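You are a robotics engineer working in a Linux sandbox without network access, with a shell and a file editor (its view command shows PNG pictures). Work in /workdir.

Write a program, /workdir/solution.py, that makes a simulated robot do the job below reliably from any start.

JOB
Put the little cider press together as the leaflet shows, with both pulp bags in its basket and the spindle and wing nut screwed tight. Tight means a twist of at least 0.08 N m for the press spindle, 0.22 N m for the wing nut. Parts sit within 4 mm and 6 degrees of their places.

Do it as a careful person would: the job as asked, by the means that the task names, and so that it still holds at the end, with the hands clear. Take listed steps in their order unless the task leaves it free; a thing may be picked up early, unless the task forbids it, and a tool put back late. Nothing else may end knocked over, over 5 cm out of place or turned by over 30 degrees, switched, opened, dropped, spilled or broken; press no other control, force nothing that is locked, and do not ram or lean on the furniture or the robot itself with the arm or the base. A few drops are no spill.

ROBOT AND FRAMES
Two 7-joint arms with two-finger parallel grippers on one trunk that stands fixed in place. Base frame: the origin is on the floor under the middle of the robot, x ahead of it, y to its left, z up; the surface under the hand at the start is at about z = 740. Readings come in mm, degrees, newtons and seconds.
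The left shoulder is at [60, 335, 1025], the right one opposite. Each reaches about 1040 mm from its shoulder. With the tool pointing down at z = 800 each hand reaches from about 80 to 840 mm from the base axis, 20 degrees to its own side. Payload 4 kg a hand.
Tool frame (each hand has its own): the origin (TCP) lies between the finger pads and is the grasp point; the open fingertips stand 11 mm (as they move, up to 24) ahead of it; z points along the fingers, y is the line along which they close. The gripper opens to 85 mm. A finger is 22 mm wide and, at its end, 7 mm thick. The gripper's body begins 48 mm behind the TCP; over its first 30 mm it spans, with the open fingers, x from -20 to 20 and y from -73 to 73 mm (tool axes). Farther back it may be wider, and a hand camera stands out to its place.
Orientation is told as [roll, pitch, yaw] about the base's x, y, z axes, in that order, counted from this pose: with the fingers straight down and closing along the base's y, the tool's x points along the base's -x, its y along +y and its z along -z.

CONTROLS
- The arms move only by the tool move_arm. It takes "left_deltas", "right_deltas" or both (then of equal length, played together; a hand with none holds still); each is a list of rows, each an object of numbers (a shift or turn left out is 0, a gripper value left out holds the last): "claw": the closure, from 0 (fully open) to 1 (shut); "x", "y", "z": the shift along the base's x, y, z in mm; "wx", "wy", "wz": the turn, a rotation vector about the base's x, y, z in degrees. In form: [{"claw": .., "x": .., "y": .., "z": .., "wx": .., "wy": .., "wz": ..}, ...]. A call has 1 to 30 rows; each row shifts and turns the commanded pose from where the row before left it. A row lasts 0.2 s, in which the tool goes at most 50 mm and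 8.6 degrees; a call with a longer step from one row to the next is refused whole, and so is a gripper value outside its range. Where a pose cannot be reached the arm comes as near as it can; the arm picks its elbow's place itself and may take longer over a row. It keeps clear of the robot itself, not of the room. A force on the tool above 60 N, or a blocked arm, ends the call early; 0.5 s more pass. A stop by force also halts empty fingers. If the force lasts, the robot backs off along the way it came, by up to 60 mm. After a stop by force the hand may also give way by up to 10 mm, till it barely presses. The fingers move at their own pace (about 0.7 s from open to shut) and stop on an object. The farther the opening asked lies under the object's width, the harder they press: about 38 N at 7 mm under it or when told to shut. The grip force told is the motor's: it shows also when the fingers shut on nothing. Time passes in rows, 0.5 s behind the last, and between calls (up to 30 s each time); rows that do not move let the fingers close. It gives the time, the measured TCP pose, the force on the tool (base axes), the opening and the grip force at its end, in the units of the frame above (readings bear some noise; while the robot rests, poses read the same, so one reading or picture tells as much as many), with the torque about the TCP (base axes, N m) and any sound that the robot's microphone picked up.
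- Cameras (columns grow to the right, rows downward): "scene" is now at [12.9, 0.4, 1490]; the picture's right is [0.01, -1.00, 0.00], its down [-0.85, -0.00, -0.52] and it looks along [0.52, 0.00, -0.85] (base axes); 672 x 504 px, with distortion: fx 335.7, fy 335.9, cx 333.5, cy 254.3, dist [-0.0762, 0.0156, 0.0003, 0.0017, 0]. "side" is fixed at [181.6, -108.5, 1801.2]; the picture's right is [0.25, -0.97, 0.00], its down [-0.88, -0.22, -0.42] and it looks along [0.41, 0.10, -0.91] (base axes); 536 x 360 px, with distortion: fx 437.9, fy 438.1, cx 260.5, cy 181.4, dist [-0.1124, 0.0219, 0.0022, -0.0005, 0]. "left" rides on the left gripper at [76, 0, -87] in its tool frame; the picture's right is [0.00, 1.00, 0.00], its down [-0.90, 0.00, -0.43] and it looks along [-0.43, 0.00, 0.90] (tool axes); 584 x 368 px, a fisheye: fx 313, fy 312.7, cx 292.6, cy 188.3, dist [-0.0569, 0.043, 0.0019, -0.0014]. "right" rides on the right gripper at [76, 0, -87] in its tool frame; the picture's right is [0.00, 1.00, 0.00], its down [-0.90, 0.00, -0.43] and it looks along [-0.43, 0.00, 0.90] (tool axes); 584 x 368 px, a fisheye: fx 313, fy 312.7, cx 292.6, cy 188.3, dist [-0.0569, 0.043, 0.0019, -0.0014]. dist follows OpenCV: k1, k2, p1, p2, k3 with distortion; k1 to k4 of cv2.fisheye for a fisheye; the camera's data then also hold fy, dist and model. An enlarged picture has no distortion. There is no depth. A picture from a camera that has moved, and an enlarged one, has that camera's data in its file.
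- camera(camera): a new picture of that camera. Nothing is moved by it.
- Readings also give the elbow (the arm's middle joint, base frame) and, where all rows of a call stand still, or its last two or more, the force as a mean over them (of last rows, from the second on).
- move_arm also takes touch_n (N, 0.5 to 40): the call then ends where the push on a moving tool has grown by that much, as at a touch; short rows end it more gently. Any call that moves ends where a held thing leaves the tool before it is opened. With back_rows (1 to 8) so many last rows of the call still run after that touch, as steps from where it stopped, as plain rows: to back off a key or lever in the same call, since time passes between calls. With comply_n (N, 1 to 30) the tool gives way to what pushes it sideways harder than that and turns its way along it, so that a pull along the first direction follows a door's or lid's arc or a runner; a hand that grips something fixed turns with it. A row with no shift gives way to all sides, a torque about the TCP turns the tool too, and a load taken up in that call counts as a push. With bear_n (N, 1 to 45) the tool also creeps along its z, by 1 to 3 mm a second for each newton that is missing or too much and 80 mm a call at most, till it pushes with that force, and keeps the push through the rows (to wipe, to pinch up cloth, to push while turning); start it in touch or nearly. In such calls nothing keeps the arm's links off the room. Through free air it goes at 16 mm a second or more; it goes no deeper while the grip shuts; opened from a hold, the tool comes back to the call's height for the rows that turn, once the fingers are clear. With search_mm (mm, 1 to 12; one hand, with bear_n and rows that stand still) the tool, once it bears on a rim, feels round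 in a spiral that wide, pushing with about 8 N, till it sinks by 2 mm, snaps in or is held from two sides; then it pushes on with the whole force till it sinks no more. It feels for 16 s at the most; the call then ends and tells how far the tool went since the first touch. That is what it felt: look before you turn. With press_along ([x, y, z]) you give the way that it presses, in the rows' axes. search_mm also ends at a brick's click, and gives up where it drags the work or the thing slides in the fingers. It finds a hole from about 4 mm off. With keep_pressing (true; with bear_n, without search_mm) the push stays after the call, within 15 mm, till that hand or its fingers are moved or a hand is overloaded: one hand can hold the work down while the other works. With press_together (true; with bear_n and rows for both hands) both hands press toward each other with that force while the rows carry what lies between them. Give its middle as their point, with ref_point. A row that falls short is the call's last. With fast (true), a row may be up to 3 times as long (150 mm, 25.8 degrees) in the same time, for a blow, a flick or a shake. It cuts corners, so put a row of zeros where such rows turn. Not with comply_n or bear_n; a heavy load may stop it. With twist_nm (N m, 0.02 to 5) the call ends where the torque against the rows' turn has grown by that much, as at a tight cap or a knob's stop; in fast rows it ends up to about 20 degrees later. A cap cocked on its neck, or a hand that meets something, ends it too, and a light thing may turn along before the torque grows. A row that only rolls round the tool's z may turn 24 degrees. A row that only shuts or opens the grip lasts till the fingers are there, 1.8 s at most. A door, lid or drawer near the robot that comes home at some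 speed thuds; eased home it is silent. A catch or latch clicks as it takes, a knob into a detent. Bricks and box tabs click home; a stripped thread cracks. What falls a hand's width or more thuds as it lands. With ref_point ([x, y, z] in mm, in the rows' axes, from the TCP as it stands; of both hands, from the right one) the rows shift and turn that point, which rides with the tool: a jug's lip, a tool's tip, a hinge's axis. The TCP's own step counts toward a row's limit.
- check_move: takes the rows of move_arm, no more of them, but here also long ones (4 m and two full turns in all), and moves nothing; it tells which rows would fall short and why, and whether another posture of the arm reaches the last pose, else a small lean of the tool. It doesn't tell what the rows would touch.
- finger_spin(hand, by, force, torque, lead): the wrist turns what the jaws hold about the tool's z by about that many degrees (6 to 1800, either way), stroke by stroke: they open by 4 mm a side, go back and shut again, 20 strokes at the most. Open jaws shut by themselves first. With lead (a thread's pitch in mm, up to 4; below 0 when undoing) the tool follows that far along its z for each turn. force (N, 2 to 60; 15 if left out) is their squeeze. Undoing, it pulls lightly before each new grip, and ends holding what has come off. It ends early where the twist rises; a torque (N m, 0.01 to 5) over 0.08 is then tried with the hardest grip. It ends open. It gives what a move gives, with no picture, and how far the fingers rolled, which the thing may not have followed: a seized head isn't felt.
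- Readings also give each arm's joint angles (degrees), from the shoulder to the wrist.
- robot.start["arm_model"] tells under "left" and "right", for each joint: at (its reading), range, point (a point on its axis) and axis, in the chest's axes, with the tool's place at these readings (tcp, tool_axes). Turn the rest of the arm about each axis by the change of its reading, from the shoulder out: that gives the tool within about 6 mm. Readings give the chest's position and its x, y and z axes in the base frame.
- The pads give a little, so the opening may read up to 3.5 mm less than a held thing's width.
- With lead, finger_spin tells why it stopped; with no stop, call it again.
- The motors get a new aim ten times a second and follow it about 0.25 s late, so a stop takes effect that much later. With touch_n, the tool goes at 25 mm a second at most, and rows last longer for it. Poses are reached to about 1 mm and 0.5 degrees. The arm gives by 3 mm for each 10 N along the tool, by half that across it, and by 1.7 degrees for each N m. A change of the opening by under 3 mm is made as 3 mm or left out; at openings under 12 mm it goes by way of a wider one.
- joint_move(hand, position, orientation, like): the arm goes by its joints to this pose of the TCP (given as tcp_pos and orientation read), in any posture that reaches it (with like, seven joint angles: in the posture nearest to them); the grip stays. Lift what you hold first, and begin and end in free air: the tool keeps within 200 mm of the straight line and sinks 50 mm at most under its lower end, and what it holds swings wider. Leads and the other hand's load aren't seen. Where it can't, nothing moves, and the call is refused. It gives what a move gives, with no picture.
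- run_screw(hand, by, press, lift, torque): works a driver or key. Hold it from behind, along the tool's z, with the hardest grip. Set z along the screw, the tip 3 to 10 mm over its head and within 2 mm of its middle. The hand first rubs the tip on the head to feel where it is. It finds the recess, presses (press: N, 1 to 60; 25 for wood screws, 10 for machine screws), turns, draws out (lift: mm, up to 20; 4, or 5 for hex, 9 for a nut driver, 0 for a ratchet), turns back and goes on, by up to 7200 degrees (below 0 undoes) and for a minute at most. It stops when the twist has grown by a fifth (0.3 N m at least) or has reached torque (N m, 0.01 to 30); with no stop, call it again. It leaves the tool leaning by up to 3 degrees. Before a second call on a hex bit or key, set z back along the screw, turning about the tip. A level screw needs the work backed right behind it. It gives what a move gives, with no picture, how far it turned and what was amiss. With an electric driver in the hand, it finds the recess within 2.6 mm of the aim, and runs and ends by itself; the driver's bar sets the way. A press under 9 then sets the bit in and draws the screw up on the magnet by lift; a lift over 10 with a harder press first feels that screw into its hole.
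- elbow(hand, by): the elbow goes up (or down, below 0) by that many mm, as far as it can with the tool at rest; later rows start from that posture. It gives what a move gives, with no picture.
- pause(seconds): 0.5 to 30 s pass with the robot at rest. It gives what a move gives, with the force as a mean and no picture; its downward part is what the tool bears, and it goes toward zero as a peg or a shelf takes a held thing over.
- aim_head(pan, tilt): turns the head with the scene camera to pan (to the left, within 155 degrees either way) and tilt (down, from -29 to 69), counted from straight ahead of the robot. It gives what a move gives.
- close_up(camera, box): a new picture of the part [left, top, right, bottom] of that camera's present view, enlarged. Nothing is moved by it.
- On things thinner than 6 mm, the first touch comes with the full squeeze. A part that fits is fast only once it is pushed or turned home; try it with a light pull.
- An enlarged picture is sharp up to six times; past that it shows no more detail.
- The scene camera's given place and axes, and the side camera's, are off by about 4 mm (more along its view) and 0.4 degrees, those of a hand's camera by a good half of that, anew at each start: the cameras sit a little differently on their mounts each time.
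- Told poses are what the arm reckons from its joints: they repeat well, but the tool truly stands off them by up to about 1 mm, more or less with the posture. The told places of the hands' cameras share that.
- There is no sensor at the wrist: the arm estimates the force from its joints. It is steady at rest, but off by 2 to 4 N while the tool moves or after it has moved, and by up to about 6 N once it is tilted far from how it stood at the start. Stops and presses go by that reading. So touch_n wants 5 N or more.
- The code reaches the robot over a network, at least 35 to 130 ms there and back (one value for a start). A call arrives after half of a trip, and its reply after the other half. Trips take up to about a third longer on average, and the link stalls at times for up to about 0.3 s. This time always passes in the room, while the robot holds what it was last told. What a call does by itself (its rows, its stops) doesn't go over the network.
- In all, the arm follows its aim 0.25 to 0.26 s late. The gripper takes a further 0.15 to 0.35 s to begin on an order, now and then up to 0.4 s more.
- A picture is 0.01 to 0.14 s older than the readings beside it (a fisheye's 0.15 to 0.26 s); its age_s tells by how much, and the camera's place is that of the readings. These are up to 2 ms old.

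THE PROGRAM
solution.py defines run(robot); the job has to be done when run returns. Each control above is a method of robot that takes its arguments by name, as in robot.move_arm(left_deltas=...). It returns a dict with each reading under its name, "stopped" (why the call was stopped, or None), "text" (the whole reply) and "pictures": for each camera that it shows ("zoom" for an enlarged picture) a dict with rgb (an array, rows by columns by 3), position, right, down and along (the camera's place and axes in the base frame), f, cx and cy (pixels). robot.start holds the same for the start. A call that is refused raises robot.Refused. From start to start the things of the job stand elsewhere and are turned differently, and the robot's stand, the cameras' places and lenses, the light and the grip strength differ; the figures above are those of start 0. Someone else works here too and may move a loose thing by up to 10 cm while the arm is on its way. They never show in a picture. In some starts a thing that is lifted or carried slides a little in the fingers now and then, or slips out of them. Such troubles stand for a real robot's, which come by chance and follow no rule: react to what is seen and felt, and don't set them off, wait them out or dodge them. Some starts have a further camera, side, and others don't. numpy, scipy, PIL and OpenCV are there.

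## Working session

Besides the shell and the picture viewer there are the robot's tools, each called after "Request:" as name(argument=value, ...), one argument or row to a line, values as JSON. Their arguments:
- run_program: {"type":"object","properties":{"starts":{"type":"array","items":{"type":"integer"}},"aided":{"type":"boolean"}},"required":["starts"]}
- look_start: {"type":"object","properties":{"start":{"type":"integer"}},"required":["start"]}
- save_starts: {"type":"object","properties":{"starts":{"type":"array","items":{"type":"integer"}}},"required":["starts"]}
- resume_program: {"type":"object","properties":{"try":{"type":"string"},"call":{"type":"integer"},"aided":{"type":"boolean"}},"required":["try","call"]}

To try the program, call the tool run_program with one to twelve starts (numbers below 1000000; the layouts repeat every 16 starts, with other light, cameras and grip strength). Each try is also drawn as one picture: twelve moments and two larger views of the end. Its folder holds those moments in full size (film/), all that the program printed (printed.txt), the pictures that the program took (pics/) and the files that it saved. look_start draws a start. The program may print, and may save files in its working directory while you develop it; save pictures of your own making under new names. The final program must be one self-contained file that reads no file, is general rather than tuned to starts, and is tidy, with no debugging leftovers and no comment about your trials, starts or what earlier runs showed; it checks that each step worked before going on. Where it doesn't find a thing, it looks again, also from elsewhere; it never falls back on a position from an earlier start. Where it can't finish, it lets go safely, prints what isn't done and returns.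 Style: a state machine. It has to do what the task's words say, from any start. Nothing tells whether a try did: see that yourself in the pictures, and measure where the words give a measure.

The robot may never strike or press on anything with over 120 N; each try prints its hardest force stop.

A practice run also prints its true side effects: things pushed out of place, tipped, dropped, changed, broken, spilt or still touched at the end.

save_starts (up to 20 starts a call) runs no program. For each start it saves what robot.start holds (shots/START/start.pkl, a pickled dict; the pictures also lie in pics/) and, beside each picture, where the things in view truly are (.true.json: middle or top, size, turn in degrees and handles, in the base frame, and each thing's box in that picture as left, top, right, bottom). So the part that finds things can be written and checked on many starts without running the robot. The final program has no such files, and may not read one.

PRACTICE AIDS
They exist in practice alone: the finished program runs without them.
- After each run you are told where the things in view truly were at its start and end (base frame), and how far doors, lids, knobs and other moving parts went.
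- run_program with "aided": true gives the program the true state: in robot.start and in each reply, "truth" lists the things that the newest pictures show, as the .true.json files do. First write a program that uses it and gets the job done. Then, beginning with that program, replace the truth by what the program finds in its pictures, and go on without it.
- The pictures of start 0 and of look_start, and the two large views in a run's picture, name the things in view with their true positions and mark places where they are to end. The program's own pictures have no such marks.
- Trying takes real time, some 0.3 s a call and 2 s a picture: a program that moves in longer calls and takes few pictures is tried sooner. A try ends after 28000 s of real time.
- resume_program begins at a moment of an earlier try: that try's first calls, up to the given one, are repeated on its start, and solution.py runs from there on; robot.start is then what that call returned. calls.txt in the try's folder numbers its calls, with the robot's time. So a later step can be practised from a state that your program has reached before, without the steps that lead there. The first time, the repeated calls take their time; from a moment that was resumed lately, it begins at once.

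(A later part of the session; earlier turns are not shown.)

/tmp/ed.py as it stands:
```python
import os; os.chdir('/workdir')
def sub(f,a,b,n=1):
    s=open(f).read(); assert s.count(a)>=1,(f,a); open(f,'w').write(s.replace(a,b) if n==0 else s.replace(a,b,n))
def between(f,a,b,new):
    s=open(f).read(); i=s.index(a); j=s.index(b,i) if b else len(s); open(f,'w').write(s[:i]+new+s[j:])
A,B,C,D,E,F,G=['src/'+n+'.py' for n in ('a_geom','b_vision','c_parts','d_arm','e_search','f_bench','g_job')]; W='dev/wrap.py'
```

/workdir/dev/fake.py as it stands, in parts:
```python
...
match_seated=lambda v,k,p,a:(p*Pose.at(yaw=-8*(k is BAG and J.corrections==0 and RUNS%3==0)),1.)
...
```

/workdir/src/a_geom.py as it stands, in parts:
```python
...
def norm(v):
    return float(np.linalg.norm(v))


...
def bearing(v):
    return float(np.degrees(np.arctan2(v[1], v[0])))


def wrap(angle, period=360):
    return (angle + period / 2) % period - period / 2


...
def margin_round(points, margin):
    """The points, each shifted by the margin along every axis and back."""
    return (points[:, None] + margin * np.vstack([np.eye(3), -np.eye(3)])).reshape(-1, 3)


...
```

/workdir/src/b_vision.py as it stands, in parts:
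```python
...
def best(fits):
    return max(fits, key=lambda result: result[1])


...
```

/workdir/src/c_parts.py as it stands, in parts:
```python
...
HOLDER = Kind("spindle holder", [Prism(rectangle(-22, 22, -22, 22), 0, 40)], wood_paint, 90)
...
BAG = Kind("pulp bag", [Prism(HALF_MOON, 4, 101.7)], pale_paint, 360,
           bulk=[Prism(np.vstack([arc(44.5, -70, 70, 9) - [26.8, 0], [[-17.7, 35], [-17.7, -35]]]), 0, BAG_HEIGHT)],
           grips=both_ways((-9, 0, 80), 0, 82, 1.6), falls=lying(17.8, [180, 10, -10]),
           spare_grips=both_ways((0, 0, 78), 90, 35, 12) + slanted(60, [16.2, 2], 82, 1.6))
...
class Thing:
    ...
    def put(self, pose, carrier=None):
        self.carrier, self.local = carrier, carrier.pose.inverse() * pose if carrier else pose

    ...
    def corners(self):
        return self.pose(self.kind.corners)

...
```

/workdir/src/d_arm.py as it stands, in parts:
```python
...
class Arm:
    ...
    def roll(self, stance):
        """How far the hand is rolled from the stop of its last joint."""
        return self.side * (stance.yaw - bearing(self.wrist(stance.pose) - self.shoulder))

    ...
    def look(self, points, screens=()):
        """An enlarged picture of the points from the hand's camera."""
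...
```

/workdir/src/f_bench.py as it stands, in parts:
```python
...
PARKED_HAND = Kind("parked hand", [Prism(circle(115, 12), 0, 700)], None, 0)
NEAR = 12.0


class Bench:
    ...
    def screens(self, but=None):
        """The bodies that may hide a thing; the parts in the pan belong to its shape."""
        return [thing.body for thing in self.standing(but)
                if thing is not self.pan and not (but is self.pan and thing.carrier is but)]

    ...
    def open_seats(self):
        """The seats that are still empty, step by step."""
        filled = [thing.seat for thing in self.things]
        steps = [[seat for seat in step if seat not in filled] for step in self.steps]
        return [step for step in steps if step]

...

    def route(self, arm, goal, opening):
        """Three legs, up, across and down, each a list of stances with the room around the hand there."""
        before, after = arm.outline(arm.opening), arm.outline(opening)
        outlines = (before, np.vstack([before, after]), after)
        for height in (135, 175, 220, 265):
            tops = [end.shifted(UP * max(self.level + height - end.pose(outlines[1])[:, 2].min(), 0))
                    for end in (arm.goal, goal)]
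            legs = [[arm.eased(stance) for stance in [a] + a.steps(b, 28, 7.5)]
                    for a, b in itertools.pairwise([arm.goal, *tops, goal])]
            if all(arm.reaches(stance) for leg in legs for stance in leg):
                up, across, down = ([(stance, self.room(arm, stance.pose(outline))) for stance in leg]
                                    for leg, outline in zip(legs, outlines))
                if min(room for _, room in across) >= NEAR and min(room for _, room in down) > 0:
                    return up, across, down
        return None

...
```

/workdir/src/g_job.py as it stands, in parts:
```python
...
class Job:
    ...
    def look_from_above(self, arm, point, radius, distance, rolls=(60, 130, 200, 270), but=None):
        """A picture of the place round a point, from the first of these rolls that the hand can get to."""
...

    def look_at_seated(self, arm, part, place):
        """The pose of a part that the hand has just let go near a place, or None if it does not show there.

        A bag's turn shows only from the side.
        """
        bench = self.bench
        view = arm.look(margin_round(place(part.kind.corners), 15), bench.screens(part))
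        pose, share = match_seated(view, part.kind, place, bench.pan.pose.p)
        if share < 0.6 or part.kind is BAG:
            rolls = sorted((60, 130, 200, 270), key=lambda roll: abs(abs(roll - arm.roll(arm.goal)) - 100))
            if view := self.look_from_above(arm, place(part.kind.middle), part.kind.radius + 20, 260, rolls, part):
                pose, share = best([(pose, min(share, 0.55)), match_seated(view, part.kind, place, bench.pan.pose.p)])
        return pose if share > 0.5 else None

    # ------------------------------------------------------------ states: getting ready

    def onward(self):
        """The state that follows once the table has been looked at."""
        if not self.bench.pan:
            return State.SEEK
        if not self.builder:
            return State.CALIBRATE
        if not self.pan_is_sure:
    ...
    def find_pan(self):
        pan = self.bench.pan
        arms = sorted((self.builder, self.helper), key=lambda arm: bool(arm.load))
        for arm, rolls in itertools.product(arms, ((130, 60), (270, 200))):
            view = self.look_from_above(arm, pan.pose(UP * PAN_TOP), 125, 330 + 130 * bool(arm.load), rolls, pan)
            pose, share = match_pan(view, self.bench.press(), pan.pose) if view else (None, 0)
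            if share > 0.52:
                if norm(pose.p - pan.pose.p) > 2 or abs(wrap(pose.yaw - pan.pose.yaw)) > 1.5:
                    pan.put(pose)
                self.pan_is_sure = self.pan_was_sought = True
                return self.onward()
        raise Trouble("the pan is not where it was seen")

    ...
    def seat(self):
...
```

View /workdir/runs/037_start89/film.png

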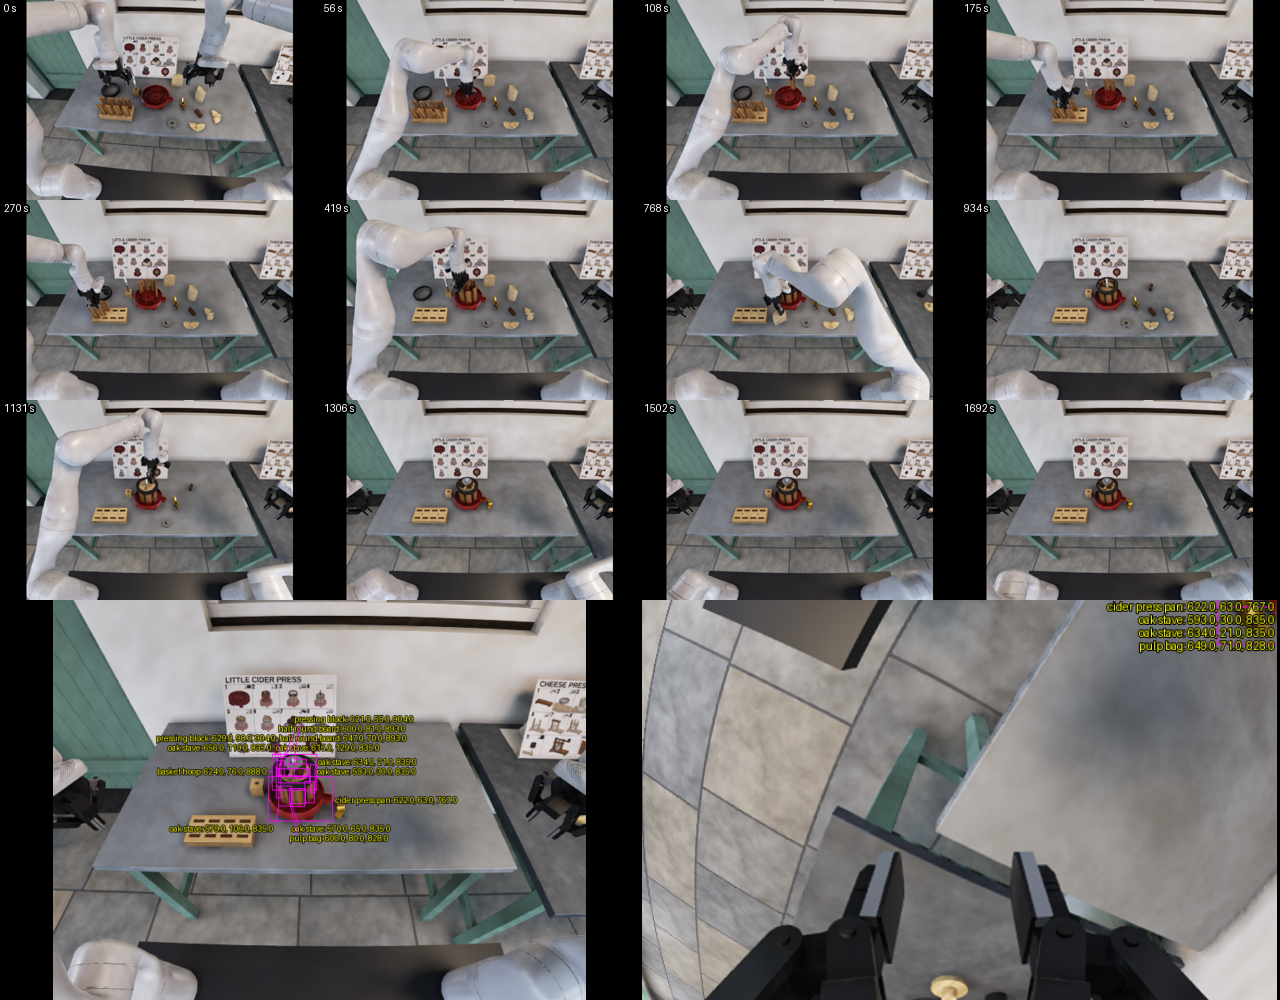

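```bash
cd /workdir; sed -n '/#5[4-6][0-9] .*SEAT/,/#7[0-9][0-9] .*PICK washer/p' runs/037_start80/log.txt | grep -v "stop\[" | cut -c1-150 | head -60; grep -a -h "held thing" runs/037_*/log.txt runs/03[34]_*/log.txt | cut -c1-150; python3 - <<'E'
import cv2,numpy as np
fs=['037_start89/v0721_find','037_start89/v0723_find','037_start85/v0544_find','037_start85/v0565_find']
ims=[cv2.imread('/workdir/runs/'+f+'.png') for f in fs]
ims=[cv2.resize(i,(int(i.shape[1]*480/i.shape[0]),480)) for i in ims]
w=max(ims[0].shape[1]+ims[1].shape[1],ims[2].shape[1]+ims[3].shape[1]); o=np.zeros((960,w,3),np.uint8)
for r in (0,1):
    h=np.hstack(ims[2*r:2*r+2]); o[480*r:480*r+480,:h.shape[1]]=h
cv2.imwrite('/tmp/a.png',o)
E
```

```text
#562 t1080 r1970 SEAT 
      #568 load [0.3, -0.1, 0.2] [-0.2, 0.1, -0.2] q(0.8, 0.81, 14) 
      #569 look_at_pan [0.2, 0.6, 0.0] [0.0, 0.0, -0.1] q0.43
Trouble while the robot puts the part into its seat: the pan is not to be made out where it was.
#569 t1091 r2002 RECOVER 
#570 t1094 r2006 SURVEY 
      survey pan 1.49, board 1.73, block 1.58, block 1.53, ng nut 1.50, washer 1.30
#579 t1100 r2029 FIND_PAN 
      #581 pan (534.9 -20.3 739.9 yaw -171.5 tilt 0.0) q0.56
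#581 t1107 r2043 SEAT 
      #587 load [0.1, -0.0, -0.1] [-0.1, -0.1, -0.0] q(0.8, 0.8, 14) 
      #588 look_at_pan [0.7, 0.4, 0.0] [0.0, 0.0, -0.2] q0.44
      lower True [-0.3, 0.0, 0.1]
#597 t1135 r2113 CHECK 
      #599 seated board [-0.2, -0.2, 2.5] [-0.4, 0.7, 0.1] q0.94 
#599 t1136 r2116 PICK board right (685.7 -462.4 739.9 yaw -103.6 tilt 0.0)
      #605 find board 1.81 (680.7 -465.9 739.9 yaw -102.0 tilt 0.0) 
#612 t1159 r2152 SET_DOWN 
      #618 load [-0.3, 0.0, 4.7] [-0.0, 0.7, 0.2] q(0.72, 0.81, 14) 
#622 t1173 r2185 PICK board left (481.0 -207.9 739.9 yaw -150.0 tilt 0.0)
      #628 find board 1.79 (480.3 -204.8 739.9 yaw -149.7 tilt 0.0) 
#632 t1195 r2219 SEAT 
      #638 load [-0.1, 0.0, 9.2] [0.2, -0.1, -0.0] q(0.54, 0.84, 14) 
      #639 look_at_pan [0.3, -0.5, 0.0] [0.0, 0.0, -0.2] q0.54
      lower True [0.1, -0.1, 1.3]
#648 t1216 r2268 CHECK 
      #650 seated board [-0.4, 0.4, 2.6] [0.5, -0.0, 0.3] q0.94 
#650 t1217 r2272 SURVEY 
      survey pan 1.51, block 1.58, block 1.47, ng nut 1.53, washer 1.30
#659 t1223 r2293 PICK block right (602.0 -195.9 739.9 yaw 106.3 tilt 0.0)
      #663 find block 1.48 (599.2 -198.1 739.9 yaw 102.2 tilt 0.0) 
#667 t1238 r2315 SET_DOWN 
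      #673 load [0.7, -0.1, 0.4] [0.1, 0.1, 0.1] q(0.88, 0.88, 14) 
#677 t1253 r2342 PICK block left (520.0 -180.0 739.9 yaw 30.0 tilt 0.0)
      #683 find block 1.52 (520.2 -176.8 739.9 yaw 30.0 tilt 0.0) 
#688 t1277 r2371 SEAT 
      #693 load [0.5, -0.1, 0.3] [0.1, 0.2, 0.1] q(0.85, 0.88, 14) 
      #694 look_at_pan [1.7, -0.2, 0.0] [0.0, 0.0, 1.4] q0.53
      lower True [0.4, -0.2, -0.3]
#701 t1293 r2403 CHECK 
      #703 seated block [0.7, -0.8, 0.3] [0.1, -0.3, -0.0] q0.99 
#703 t1294 r2407 PICK block right (788.3 -350.6 739.9 yaw 109.1 tilt 0.0)
      #707 find block 0.56 (771.7 -385.7 739.9 yaw 79.4 tilt 0.0) 
Trouble while the robot takes the part: the block is not where it was seen.
#707 t1306 r2420 RECOVER 
#708 t1308 r2422 SURVEY 
      survey pan 1.49, block 1.50, ng nut 1.49, washer 1.30
#718 t1315 r2438 FIND_PAN 
      #720 pan (532.2 -20.3 739.9 yaw -163.5 tilt 0.0) q0.54
#720 t1321 r2446 PICK block right (767.5 -411.5 739.9 yaw 107.1 tilt 0.0)
      #724 find block 1.31 (762.7 -414.3 739.9 yaw 99.7 tilt 0.0) 
#730 t1343 r2470 SET_DOWN 
      #736 load [0.5, -0.1, 0.3] [0.1, 0.1, -0.1] q(0.88, 0.88, 14) 
#740 t1357 r2494 PICK block left (520.0 -180.0 739.9 yaw 30.0 tilt 0.0)
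      #745 find block 1.49 (520.1 -178.3 739.9 yaw 30.3 tilt 0.0) 
#749 t1379 r2519 SEAT 
      #755 load [0.1, -0.1, 3.3] [0.1, 0.1, 0.0] q(0.63, 0.87, 14) 
      #756 look_at_pan [-0.2, -0.0, 0.0] [0.0, 0.0, -1.3] q0.71
      lower True [0.1, -0.3, 2.2]
#761 t1395 r2554 CHECK 
      #80 stop[l] stopped in row 6 (left hand): the held thing left  F[-2.9, -1.0, 1.1] T[0.15, -0.45, 0.01] z1027.0 ['heard: thud']
      #605 stop[r] stopped in row 4 (right hand): the held thing left F[0.7, -1.4, 0.9] T[0.1, 0.06, -0.2] z776.5 
      #629 stop[r] stopped in row 6 (right hand): the held thing left F[-2.4, -2.7, -0.4] T[0.44, -0.59, 0.09] z896.7 ['heard: thud']
      #444 stop[l] stopped in row 5 (left hand): the held thing left  F[-0.9, -1.4, 1.5] T[0.03, -0.13, 0.12] z952.5 
      #687 stop[r] stopped in row 7 (right hand): the held thing left F[-1.1, -0.5, -0.9] T[0.12, -0.25, -0.06] z904.4 ['heard: thud']
      #277 stop[l] stopped in row 3 (left hand): the held thing left  F[-0.4, 0.3, -1.8] T[0.01, 0.0, -0.1] z852.7 
      #527 stop[r] stopped in row 11 (right hand): the held thing lef F[1.1, -0.8, -0.3] T[-0.09, -0.06, -0.07] z913.0 ['heard: thud']
      #706 stop[l] stopped in row 5 (left hand): the held thing left  F[-1.1, 0.2, 3.1] T[0.01, -0.28, 0.07] z894.5 
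      #134 stop[l] stopped in row 6 (left hand): the held thing left  F[1.6, -0.1, 0.4] T[-0.02, 0.15, -0.13] z1026.5 ['heard: thud']
      #241 stop[l] stopped in row 2 (left hand): the held thing left  F[0.1, 0.2, -0.7] T[-0.13, 0.01, -0.16] z890.1 
      #699 stop[l] stopped in row 5 (left hand): the held thing left  F[1.1, 2.4, 0.9] T[-0.39, 0.1, 0.09] z878.9 
      #178 stop[l] stopped in row 4 (left hand): the held thing left  F[-0.3, -2.2, -1.2] T[0.47, -0.14, -0.02] z998.8 
      #554 stop[r] stopped in row 5 (right hand): the held thing left F[1.0, -0.2, -2.3] T[0.22, 0.03, 0.15] z903.9 ['heard: thud']
      #635 stop[r] stopped in row 5 (right hand): the held thing left F[3.1, 0.1, -2.8] T[-0.05, 0.54, 0.21] z897.2 ['heard: thud']
      #694 stop[r] stopped in row 10 (right hand): the held thing lef F[1.4, -1.2, -1.7] T[0.11, 0.17, 0.19] z904.7 ['heard: thud']
      #596 stop[r] stopped in row 8 (right hand): the held thing left F[-0.6, -0.6, -0.8] T[0.11, -0.19, 0.08] z903.3 ['heard: thud']
      #277 stop[l] stopped in row 7 (left hand): the held thing left  F[-1.5, -1.0, 0.8] T[0.17, -0.16, 0.14] z946.8 ['heard: thud']
      #431 stop[l] stopped in row 7 (left hand): the held thing left  F[0.0, 1.0, 0.4] T[-0.11, 0.07, 0.19] z1007.3 ['heard: thud']
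      #156 stop[l] stopped in row 6 (left hand): the held thing left  F[-2.0, -1.1, 0.3] T[0.09, -0.14, -0.04] z1027.6 ['heard: thud']
```

View /tmp/a.png

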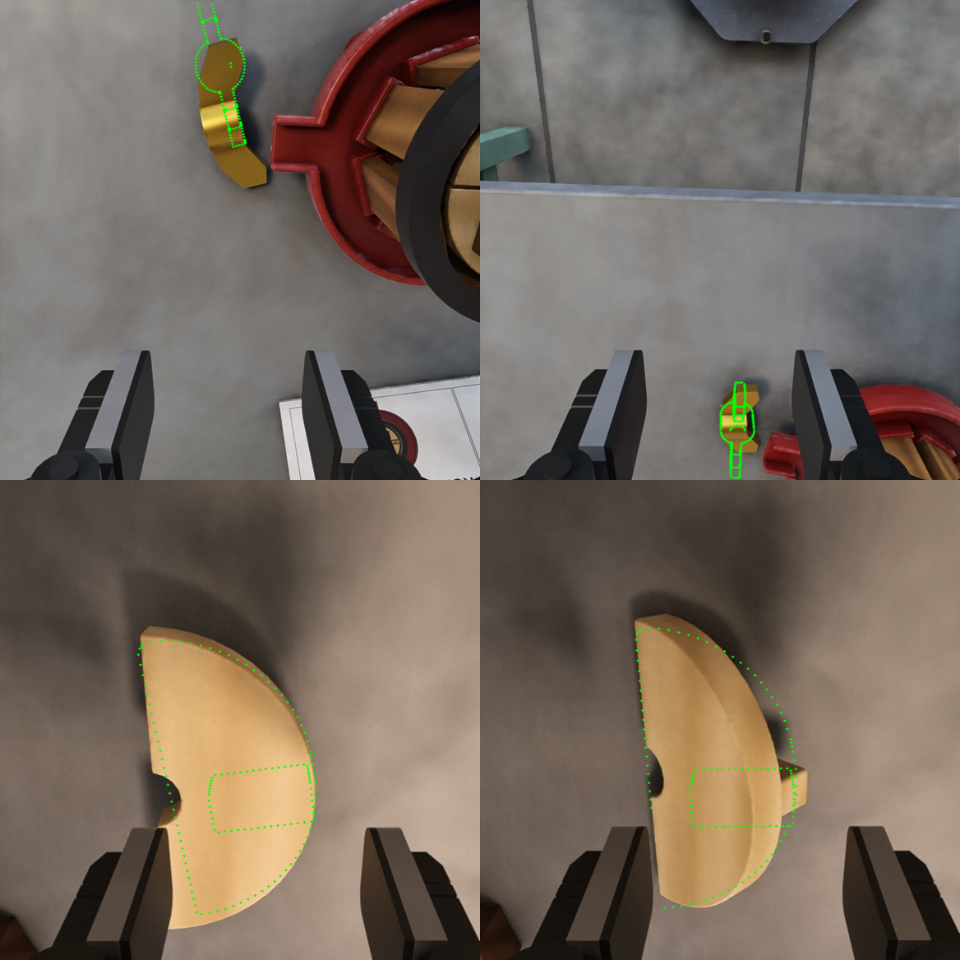

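```bash
cd /workdir; for s in 80 81 82 83 84 85 86 87 88 89 90 91; do echo -n "$s: "; grep -a "seated pulp" runs/037_start$s/log.txt | sed 's/.*bag //; s/\[[^,]*, [^,]*, \([^]]*\)\] q/y\1 q/2' | awk 'NR%2==0' | tr '\n' '|'; grep -a -c SQUARE runs/037_start$s/log.txt; done; grep -a -B4 -A1 "fell short" runs/037_start88/log.txt | cut -c1-260; sed -n '17,21p;68,71p' runs/037_start88/calls.txt | cut -c1-200; grep -a -h " pan (" runs/037_*/log.txt | awk '{print $NF}' | tr '\n' ' '; grep -a -B3 "met something\|did not get the [sb][tl]" runs/037_start8[01]/log.txt runs/037_start90/log.txt | cut -c1-190
```

```text
80: [-2.1, -2.5, -0.9] [-0.6, -0.5, 0.5] q0.90 |[-1.2, 1.6, -0.2] [0.2, -0.1, -1.2] q0.93 |0
81: [-1.6, 3.5, 0.5] [-0.6, 0.1, 1.3] q0.86 |[-2.4, -2.2, 0.2] [0.4, 0.1, -0.2] q0.80 |0
82: [-2.2, 0.0, -0.0] [-0.1, 0.1, -2.8] q0.84 |[-2.1, -0.9, 0.4] [0.2, -0.0, 0.0] q0.77 |0
83: [-1.6, 2.8, -0.3] [-0.0, -0.1, 2.2] q0.78 |[-2.4, -3.3, 0.4] [0.6, 0.1, -4.4] q0.78 |0
84: [-1.4, -0.1, 0.3] [-0.0, -0.1, 0.7] q0.81 |[-2.2, 0.7, 0.3] [-0.1, -0.3, 0.7] q0.87 |0
85: [-1.5, 2.0, 0.1] [-0.4, -0.1, 0.2] q0.93 |[0.4, -1.3, -0.1] [0.1, -0.1, 0.2] q0.95 |0
86: [-1.9, 0.3, 0.3] [-0.6, 0.0, 0.8] q0.87 |[-2.1, -1.0, 0.1] [0.3, 0.0, 0.5] q0.78 |0
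87: [-0.6, -3.6, 0.1] [0.2, -0.0, 0.4] q0.78 |[-2.2, 2.7, -0.8] [0.5, 0.0, 6.9] q0.72 |[-2.2, 8.3, -1.0] [0.5, -0.6, 12.3] q0.58 |[-3.2, 6.7, -0.7] [0.3, -0.4, 13.2] q0.50 |2
88: [0.4, 1.2, -1.1] [1.1, -0.3, -0.7] q0.77 |[-1.3, -1.0, -0.4] [-0.3, -0.1, 1.2] q0.85 |0
89: [-1.4, 2.9, 0.0] [-0.1, 0.0, 1.7] q0.83 |[-1.3, 0.0, -0.4] [0.1, -0.3, 3.1] q0.84 |0
90: [-2.0, -0.2, -0.1] [-0.2, 0.2, -1.8] q0.92 |[-1.9, -1.1, 0.7] [0.6, 0.0, 0.6] q0.78 |0
91: [-1.7, -3.2, -0.2] [-0.3, -0.2, -0.3] q0.96 |[-1.6, -2.6, -0.5] [-0.2, -0.3, -3.3] q0.88 |0
      #12 pan (589.7 103.2 737.8 yaw -15.6 tilt 0.0) q0.90
      #15 pan (589.7 104.1 737.8 yaw -15.6 tilt 0.0) q0.85
      #18 pan (588.3 104.3 738.0 yaw -15.7 tilt 0.0) q0.86
      #19 stop[l] None F[-1.7, -0.2, -1.2] T[0.02, -0.35, -0.18] z932.2 ['left hand out of reach, approached as far as the arm can: row 1 (row 1: joint 1 at its end (1 is at the shoulder); short by 4.0 mm and 7.0 degrees)']
Trouble while the robot learns how the cameras sit: the left arm fell short.
#19 t36 r55 RECOVER 
--
#58 t106 r182 PULL_PAN 
#58 t106 r182 PICK stave left (468.3 438.2 746.1 yaw -0.3 tilt 0.0)
      #62 find rack 1.72 (492.9 360.6 740.1 yaw -0.2 tilt 0.0) 
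#67 t130 r217 SEAT 
Trouble while the robot puts the part into its seat: the left arm fell short.
#70 t138 r231 RECOVER 
17 34.4 s move_arm
18 34.6 s close_up
19 35.6 s move_arm
20 36.9 s move_arm
21 41.4 s move_arm
68 132.0 s move_arm
69 133.9 s move_arm
70 138.3 s move_arm
71 139.8 s move_arm
q0.85 q0.84 q0.89 q0.81 q0.87 q0.86 q0.88 q0.84 0.01]] q0.65 q0.64 q0.67 q0.56 q0.54 q0.95 q0.94 q0.96 q0.90 q0.91 q0.95 q0.92 q0.90 0.03]] q0.77 q0.81 q0.81 q0.96 q0.88 q0.97 q0.43 q0.91 q0.89 q0.87 q0.85 -0.13]] q0.97 q0.95 q0.91 q0.96 q0.82 q0.90 q0.95 q0.95 q0.91 -0.03]] q0.77 q0.81 q0.91 q0.87 q0.93 q0.94 q0.96 q0.91 q0.92 q0.92 0.04]] q0.95 q0.89 q0.97 q0.93 q0.96 q0.95 q0.88 q0.89 0.09]] q0.74 q0.75 q0.73 q0.76 q0.75 q0.77 q0.75 q0.75 q0.75 q0.96 q0.95 q0.96 q0.86 q0.96 q0.87 q0.91 q0.87 -0.03]] q0.94 q0.85 q0.94 q0.91 q0.88 q0.86 q0.90 q0.86 0.01]] q0.93 q0.90 q0.85 q0.86 q0.89 q0.85 q0.86 q0.84 q0.86 q0.95 q0.90 q0.88 0.17]] q0.91 q0.79 q0.95 q0.86 q0.95 q0.85 q0.90 q0.95 q0.88 q0.92 0.03]] q0.79 q0.76 q0.75 q0.78 q0.74 q0.78 q0.78 q0.78 q0.92 q0.87 q0.90 q0.88 q0.90 q0.94 q0.91 q0.88 -0.04]] q0.81 q0.95 q0.83 q0.90 q0.91 q0.91 q0.94 q0.86 q0.89 0.06]] q0.71 q0.64 q0.83 q0.83 runs/037_start80/log.txt-      #92 pan (534.4 -21.0 739.9 yaw -171.9 tilt 0.0) q0.65
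runs/037_start80/log.txt-#92 t164 r288 PICK stave left (465.0 334.8 745.9 yaw -0.0 tilt 0.0)
runs/037_start80/log.txt-      #95 find rack 1.50 (492.3 260.0 739.9 yaw -0.2 tilt 0.0) 
runs/037_start80/log.txt:Trouble while the robot takes the part: the fingers did not get the stave.
--
runs/037_start80/log.txt-#429 t882 r1586 PICK pulp bag left (420.0 100.0 739.9 yaw 0.0 tilt 0.0)
runs/037_start80/log.txt-      #434 find pulp bag 1.81 (420.7 101.5 739.9 yaw -1.3 tilt 0.0) 
runs/037_start80/log.txt-      #443 stop[l] stopped in row 11 (left hand): the force on the to F[0.4, 2.1, -0.5] T[-0.34, 0.05, -0.09] z844.7 
runs/037_start80/log.txt:Trouble while the robot takes the part: the fingers met something beside the pulp bag.
--
runs/037_start81/log.txt-      survey pan 1.41, block 1.54, block 1.37, ng nut 1.51, washer 1.32
runs/037_start81/log.txt-#520 t1017 r1938 PICK block left (408.6 -10.8 740.5 yaw 79.6 tilt 0.0)
runs/037_start81/log.txt-      #524 find block 1.52 (402.8 -11.3 740.5 yaw 75.6 tilt 0.0) 
runs/037_start81/log.txt:Trouble while the robot takes the part: the fingers did not get the block.
--
runs/037_start90/log.txt-#383 t769 r1398 PICK pulp bag left (688.8 23.7 740.2 yaw 5.8 tilt 0.0)
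runs/037_start90/log.txt-      #385 find pulp bag 1.87 (687.3 23.7 740.2 yaw 6.3 tilt 0.0) 
runs/037_start90/log.txt-      #392 stop[l] stopped in row 12 (left hand): the force on the to F[0.8, 0.3, 0.0] T[0.01, 0.11, -0.17] z844.2 
runs/037_start90/log.txt:Trouble while the robot takes the part: the fingers met something beside the pulp bag.
```

```bash
cd /workdir; grep -a -n -B6 -A22 "SQUARE" runs/037_start87/log.txt | cut -c1-170 | head -44; python3 - <<'E'
import cv2,numpy as np,re
L=open('/workdir/runs/037_start87/log.txt').read()
ns=re.findall(r'#(\d+) seated pulp',L)[2:]
ims=[cv2.resize(cv2.imread('/workdir/runs/037_start87/v%04d_check.png'%int(n)),(430,430)) for n in ns[:6]]
cv2.imwrite('/tmp/a.png',np.vstack([np.hstack(ims[0::2]),np.hstack(ims[1::2])]))
E
```

```text
143-      #442 load [-0.7, 0.2, 0.8] [-0.0, -1.2, -0.7] q(0.77, 0.79, 74) 
144-      #443 look_at_pan [0.9, 0.5, 0.0] [0.0, 0.0, 0.2] q0.64
145-      lower True [0.6, -0.4, 42.3]
146-#456 t930 r1782 CHECK 
147-      #458 seated pulp bag [-2.9, 7.1, -1.2] [0.5, -0.5, 15.3] q0.74 
148-      #460 seated pulp bag [-2.2, 2.7, -0.8] [0.5, 0.0, 6.9] q0.72 
149:#460 t935 r1791 SQUARE_BAG 
150-      #468 stop[l] stopped in row 9 (left hand): the force on the too F[-0.4, -1.3, 1.5] T[0.31, -0.05, 0.03] z887.9 
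151-#471 t954 r1829 CHECK 
152-      #473 seated pulp bag [-1.7, 4.1, 0.2] [-0.2, 0.0, 2.8] q0.75 
153-      #475 seated pulp bag [-2.2, 8.3, -1.0] [0.5, -0.6, 12.3] q0.58 
154:#475 t959 r1838 SQUARE_BAG 
155-      #482 stop[l] stopped in row 9 (left hand): the force on the too F[-0.6, -1.7, 2.6] T[0.31, -0.03, 0.11] z888.0 
156-#485 t979 r1880 CHECK 
157-      #487 seated pulp bag [-1.5, 4.9, 0.0] [0.1, -0.1, 2.5] q0.74 
158-      #489 seated pulp bag [-3.2, 6.7, -0.7] [0.3, -0.4, 13.2] q0.50 
159-#489 t984 r1887 SURVEY 
160-      survey pan 1.51, board 1.90, board 1.83, block 1.85, block 1.76, ng nut 1.57, washer 1.26
161-#498 t990 r1904 PICK board left (466.1 -155.4 739.8 yaw -1.8 tilt 0.0)
162-      #502 find board 1.81 (461.0 -153.4 739.8 yaw -1.7 tilt 0.0) 
163-#506 t1007 r1926 SEAT 
164-      #512 load [0.7, 0.1, -0.6] [-0.0, -0.1, 0.1] q(0.77, 0.8, 14) 
165-      #513 look_at_pan [0.2, 0.7, 0.0] [0.0, 0.0, -0.5] q0.60
166-      #520 stop[l] stopped in row 7 (left hand): the force on the too F[0.4, -1.0, 0.9] T[0.26, -0.04, 0.09] z917.7 
167-      lower True [0.1, 0.0, 0.5]
168-#522 t1030 r1990 CHECK 
169-      #524 seated board [0.4, 0.2, 1.4] [-0.2, 0.4, -0.1] q0.94 
170-#524 t1031 r1993 PICK board left (493.4 -30.0 739.8 yaw 166.1 tilt 0.0)
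171-      #528 find board 1.83 (488.6 -29.0 739.8 yaw 166.4 tilt 0.0) 
172-#533 t1045 r2014 SEAT 
173-      #539 load [0.3, 0.1, -0.7] [-0.0, 0.1, 0.1] q(0.85, 0.85, 14) 
174-      #540 look_at_pan [0.7, 0.8, 0.0] [0.0, 0.0, 0.0] q0.74
175-      #547 stop[l] stopped in row 7 (left hand): the force on the too F[-0.8, -1.8, 0.4] T[0.44, 0.01, 0.05] z917.7 
176-      lower True [0.4, -0.4, 0.6]
```

View /tmp/a.png

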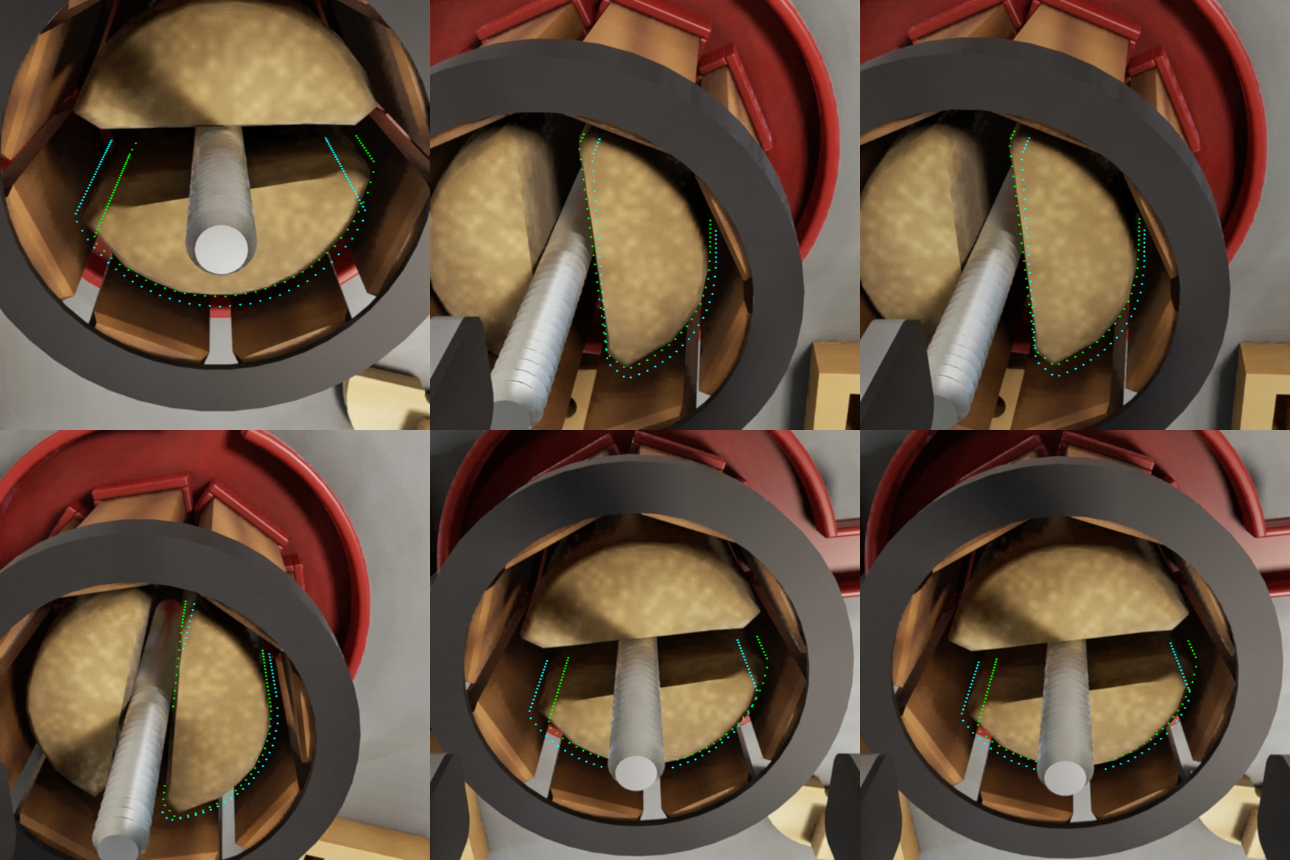

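```bash
cd /workdir; cat > /tmp/p.py <<'E'
exec(open('/tmp/ed.py').read())
sub(F,'''        for height in (135, 175, 220, 265):
''','''        for height in sorted({self.headroom() if arm.load else TRAVEL_HEIGHTS[0], *TRAVEL_HEIGHTS}):
''')
sub(F,'''NEAR = 12.0
''','''NEAR = 12.0
TRAVEL_HEIGHTS = (135, 175, 220, 265)
''')
sub(F,'''    def route(self, arm, goal, opening):
''','''    def headroom(self):
        """The least height at which a load is carried: over the parts still to be put in, wherever they stand."""
        kinds = [HOLDER] + [seat.kind for step in self.open_seats() for seat in step]
        return min(max(kind.corners[:, 2].max() for kind in kinds) + 28, TRAVEL_HEIGHTS[0])

    def route(self, arm, goal, opening):
''')
sub(G,'''                if norm(pose.p - pan.pose.p) > 2 or abs(wrap(pose.yaw - pan.pose.yaw)) > 1.5:
                    pan.put(pose)
''','''                shift, twist = norm(pose.p - pan.pose.p), abs(wrap(pose.yaw - pan.pose.yaw))
                if shift > 4 or not self.pan_was_measured or share > 0.8 and (shift > 2 or twist > 1.5):
                    pan.put(pose)
''')
sub(G,'shift > 4 or not self.pan_was_measured or share','shift > 4 or share')
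between(G,'    def look_at_seated(self, arm, part, place):','    # ------------------------------------------------------------ states: getting ready','''    def look_at_seated(self, arm, part, place):
        """The pose of a part that the hand has just let go near a place, or None if it does not show there.

        A bag's turn shows well only from one of its ends.
        """
        bench = self.bench
        view = arm.look(margin_round(place(part.kind.corners), 15), bench.screens(part))
        pose, share = match_seated(view, part.kind, place, bench.pan.pose.p)
        if share < 0.6 or part.kind is BAG:
            now, end_on = arm.roll(arm.goal), arm.side * (place.yaw + 90 - bearing(place.p - arm.shoulder)) % 180
            rolls = sorted((end_on, end_on + 180), key=lambda roll: abs(roll - 175)) * (part.kind is BAG)
            rolls += sorted((60, 130, 200, 270), key=lambda roll: abs(abs(roll - now) - 100))
            if view := self.look_from_above(arm, place(part.kind.middle), part.kind.radius + 20, 260, rolls, part):
                pose, share = best([(pose, min(share, 0.55)), match_seated(view, part.kind, place, bench.pan.pose.p)])
        return pose if share > 0.5 else None

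''')
E
python3 /tmp/p.py; python3 /tmp/lint.py | grep -v _paint; grep -a -A3 "PULL_PAN" runs/037_start8[27]/log.txt | cut -c1-150; grep -a -A1 "FIND_PAN" runs/037_start8[27]/log.txt | cut -c1-150; (timeout 200 python3 dev/fake.py 0 1 2 3 4 5 6 7 > /tmp/o0 2>&1 & timeout 200 python3 dev/fake.py 8 9 10 11 12 13 14 15 > /tmp/o1 2>&1; wait); cat /tmp/o0 /tmp/o1 | cut -c1-100
```

```text
once: ['__call__', '__mul__', '__post_init__', 'calibrate', 'check', 'choose', 'find_pan', 'finish', 'give_up', 'pull_pan', 'recover', 'screw_nut', 'screw_spindle', 'seek', 'set_down', 'square_bag']
attrs never read: set()
runs/037_start82/log.txt:#41 t79 r147 PULL_PAN 
runs/037_start82/log.txt-      #46 stop[l] stopped in row 8 (left hand): the force on the too F[-0.6, 0.6, 0.8] T[-0.06, 0.06, -0.16] z799.9 
runs/037_start82/log.txt-#52 t113 r203 FIND_PAN 
runs/037_start82/log.txt-      #55 pan (646.0 85.6 739.7 yaw 82.4 tilt 0.0) q0.97
--
runs/037_start87/log.txt:#40 t70 r113 PULL_PAN 
runs/037_start87/log.txt-      #45 stop[l] stopped in row 9 (left hand): the force on the too F[0.0, 0.4, 0.6] T[0.06, 0.16, 0.12] z799.9 
runs/037_start87/log.txt-#51 t102 r163 FIND_PAN 
runs/037_start87/log.txt-      #54 pan (641.9 86.6 739.8 yaw 1.6 tilt 0.0) q0.93
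runs/037_start82/log.txt:#52 t113 r203 FIND_PAN 
runs/037_start82/log.txt-      #55 pan (646.0 85.6 739.7 yaw 82.4 tilt 0.0) q0.97
--
runs/037_start87/log.txt:#51 t102 r163 FIND_PAN 
runs/037_start87/log.txt-      #54 pan (641.9 86.6 739.8 yaw 1.6 tilt 0.0) q0.93
0 ok 934s cpu 18 p bag:r>(520,-180)L0 p bag:l>(680,60)L10 board:r>(481,-208)L0 block:r>(520,-180)L0 
1 ok 799s cpu 12 board:r>(552,-181)L0 asher:r>(420,-240)L0 g nut:r>(580,-120)L0
2 ok 1017s cpu 16 p bag:r>(600,-80)L0 p bag:r>(580,-80)L17 board:r>(556,-100)L0 board:r>(600,-56)L0 
3 ok 907s cpu 15 p bag:r>(600,-100)L0 p bag:r>(620,-60)L8 board:r>(552,-79)L0 board:r>(581,-152)L0 b
4 ok 819s cpu 11 p bag:r>(560,-140)L0 block:r>(380,-260)L0 g nut:r>(580,-120)L0
5 ok 899s cpu 14 p bag:r>(440,-240)L0 board:r>(440,-264)L0 block:r>(620,-60)L0 g nut:r>(560,-140)L0
6 ok 823s cpu 13 p bag:r>(460,-220)L0 p bag:l>(680,400)L10 asher:r>(540,-160)L0 g nut:r>(600,-100)L0
7 ok 904s cpu 14 p bag:r>(460,100)L0 p bag:r>(460,100)L0 block:r>(460,-220)L0 block:r>(520,-140)L0 a
8 ok 884s cpu 13 p bag:r>(500,-80)L0 board:r>(501,-188)L0 block:r>(460,-220)L0 block:r>(540,-160)L0 
9 ok 884s cpu 14 p bag:r>(460,120)L0 p bag:r>(460,80)L10 board:r>(480,-116)L0 block:r>(520,-180)L0 b
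10 ok 811s cpu 12 board:r>(621,-112)L0 asher:r>(540,-160)L0
11 ok 887s cpu 15 p bag:l>(640,0)L10 board:r>(539,-132)L0 block:r>(580,-120)L0 asher:r>(660,0)L7 g n
12 ok 776s cpu 10 block:r>(620,-60)L0 g nut:r>(520,-180)L0
13 ok 891s cpu 13 p bag:r>(460,-220)L0 block:r>(560,-140)L0 asher:r>(560,-140)L0 g nut:r>(500,-200)L
14 ok 941s cpu 14 p bag:r>(500,-60)L0 p bag:l>(720,300)L15 board:r>(564,-160)L0 block:r>(580,-120)L8
15 ok 882s cpu 16 p bag:r>(600,-80)L0 board:r>(492,-179)L0 block:r>(540,-160)L0 asher:r>(580,-120)L0
```

```bash
cd /workdir; cat > /tmp/p.py <<'E'
exec(open('/tmp/ed.py').read())
sub(F,'''        for height in sorted({self.headroom() if arm.load else TRAVEL_HEIGHTS[0], *TRAVEL_HEIGHTS}):
''','''        to_table = bool(arm.load) and goal.pose(after)[:, 2].min() < self.level + self.headroom()
        for height in (self.headroom(),) * to_table + TRAVEL_HEIGHTS:
''')
sub(F,'"""The least height at which a load is carried: over the parts still to be put in, wherever they stand."""','"""The least height for a load on its way across the table: over all loose parts, wherever they stand."""')
E
python3 /tmp/p.py; python3 /tmp/lint.py | grep -v _paint | tail -n +3; timeout 100 python3 dev/fake.py 0 9 | cut -c1-80; cat src/[a-z]_*.py > solution.py; python3 -c "import solution"; cp -r src /tmp/src_bak9; cp solution.py /tmp/final_v1.py; wc -l solution.py; grep -n "print(\|open(" solution.py
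```

```text
2019 solution.py
1504:                print(f"Trouble while the robot {state.value}: {trouble}.")
2012:        print("Not done: " + ", ".join(missing) + "." if missing else "The press is put together.")
Traceback (most recent call last):
  File "/workdir/dev/fake.py", line 90, in <module>
    try: nx=getattr(J,J.st)()
            ~~~~~~~~~~~~~~~^^
  File "/workdir/src/g_job.py", line 418, in seat
    self.travel(arm, self.over_seat(seat.hover + 10, seat.aside))
    ~~~~~~~~~~~^^^^^^^^^^^^^^^^^^^^^^^^^^^^^^^^^^^^^^^^^^^^^^^^^^
  File "/workdir/src/g_job.py", line 77, in travel
    legs = self.bench.route(arm, goal, opening)
  File "/workdir/src/f_bench.py", line 132, in route
    for height in (self.headroom(),) * to_table + TRAVEL_HEIGHTS:
                  ~~~~~~~~~~~~~~~~~~~^~~~~~~~~~
TypeError: can't multiply sequence by non-int of type 'numpy.bool'
```

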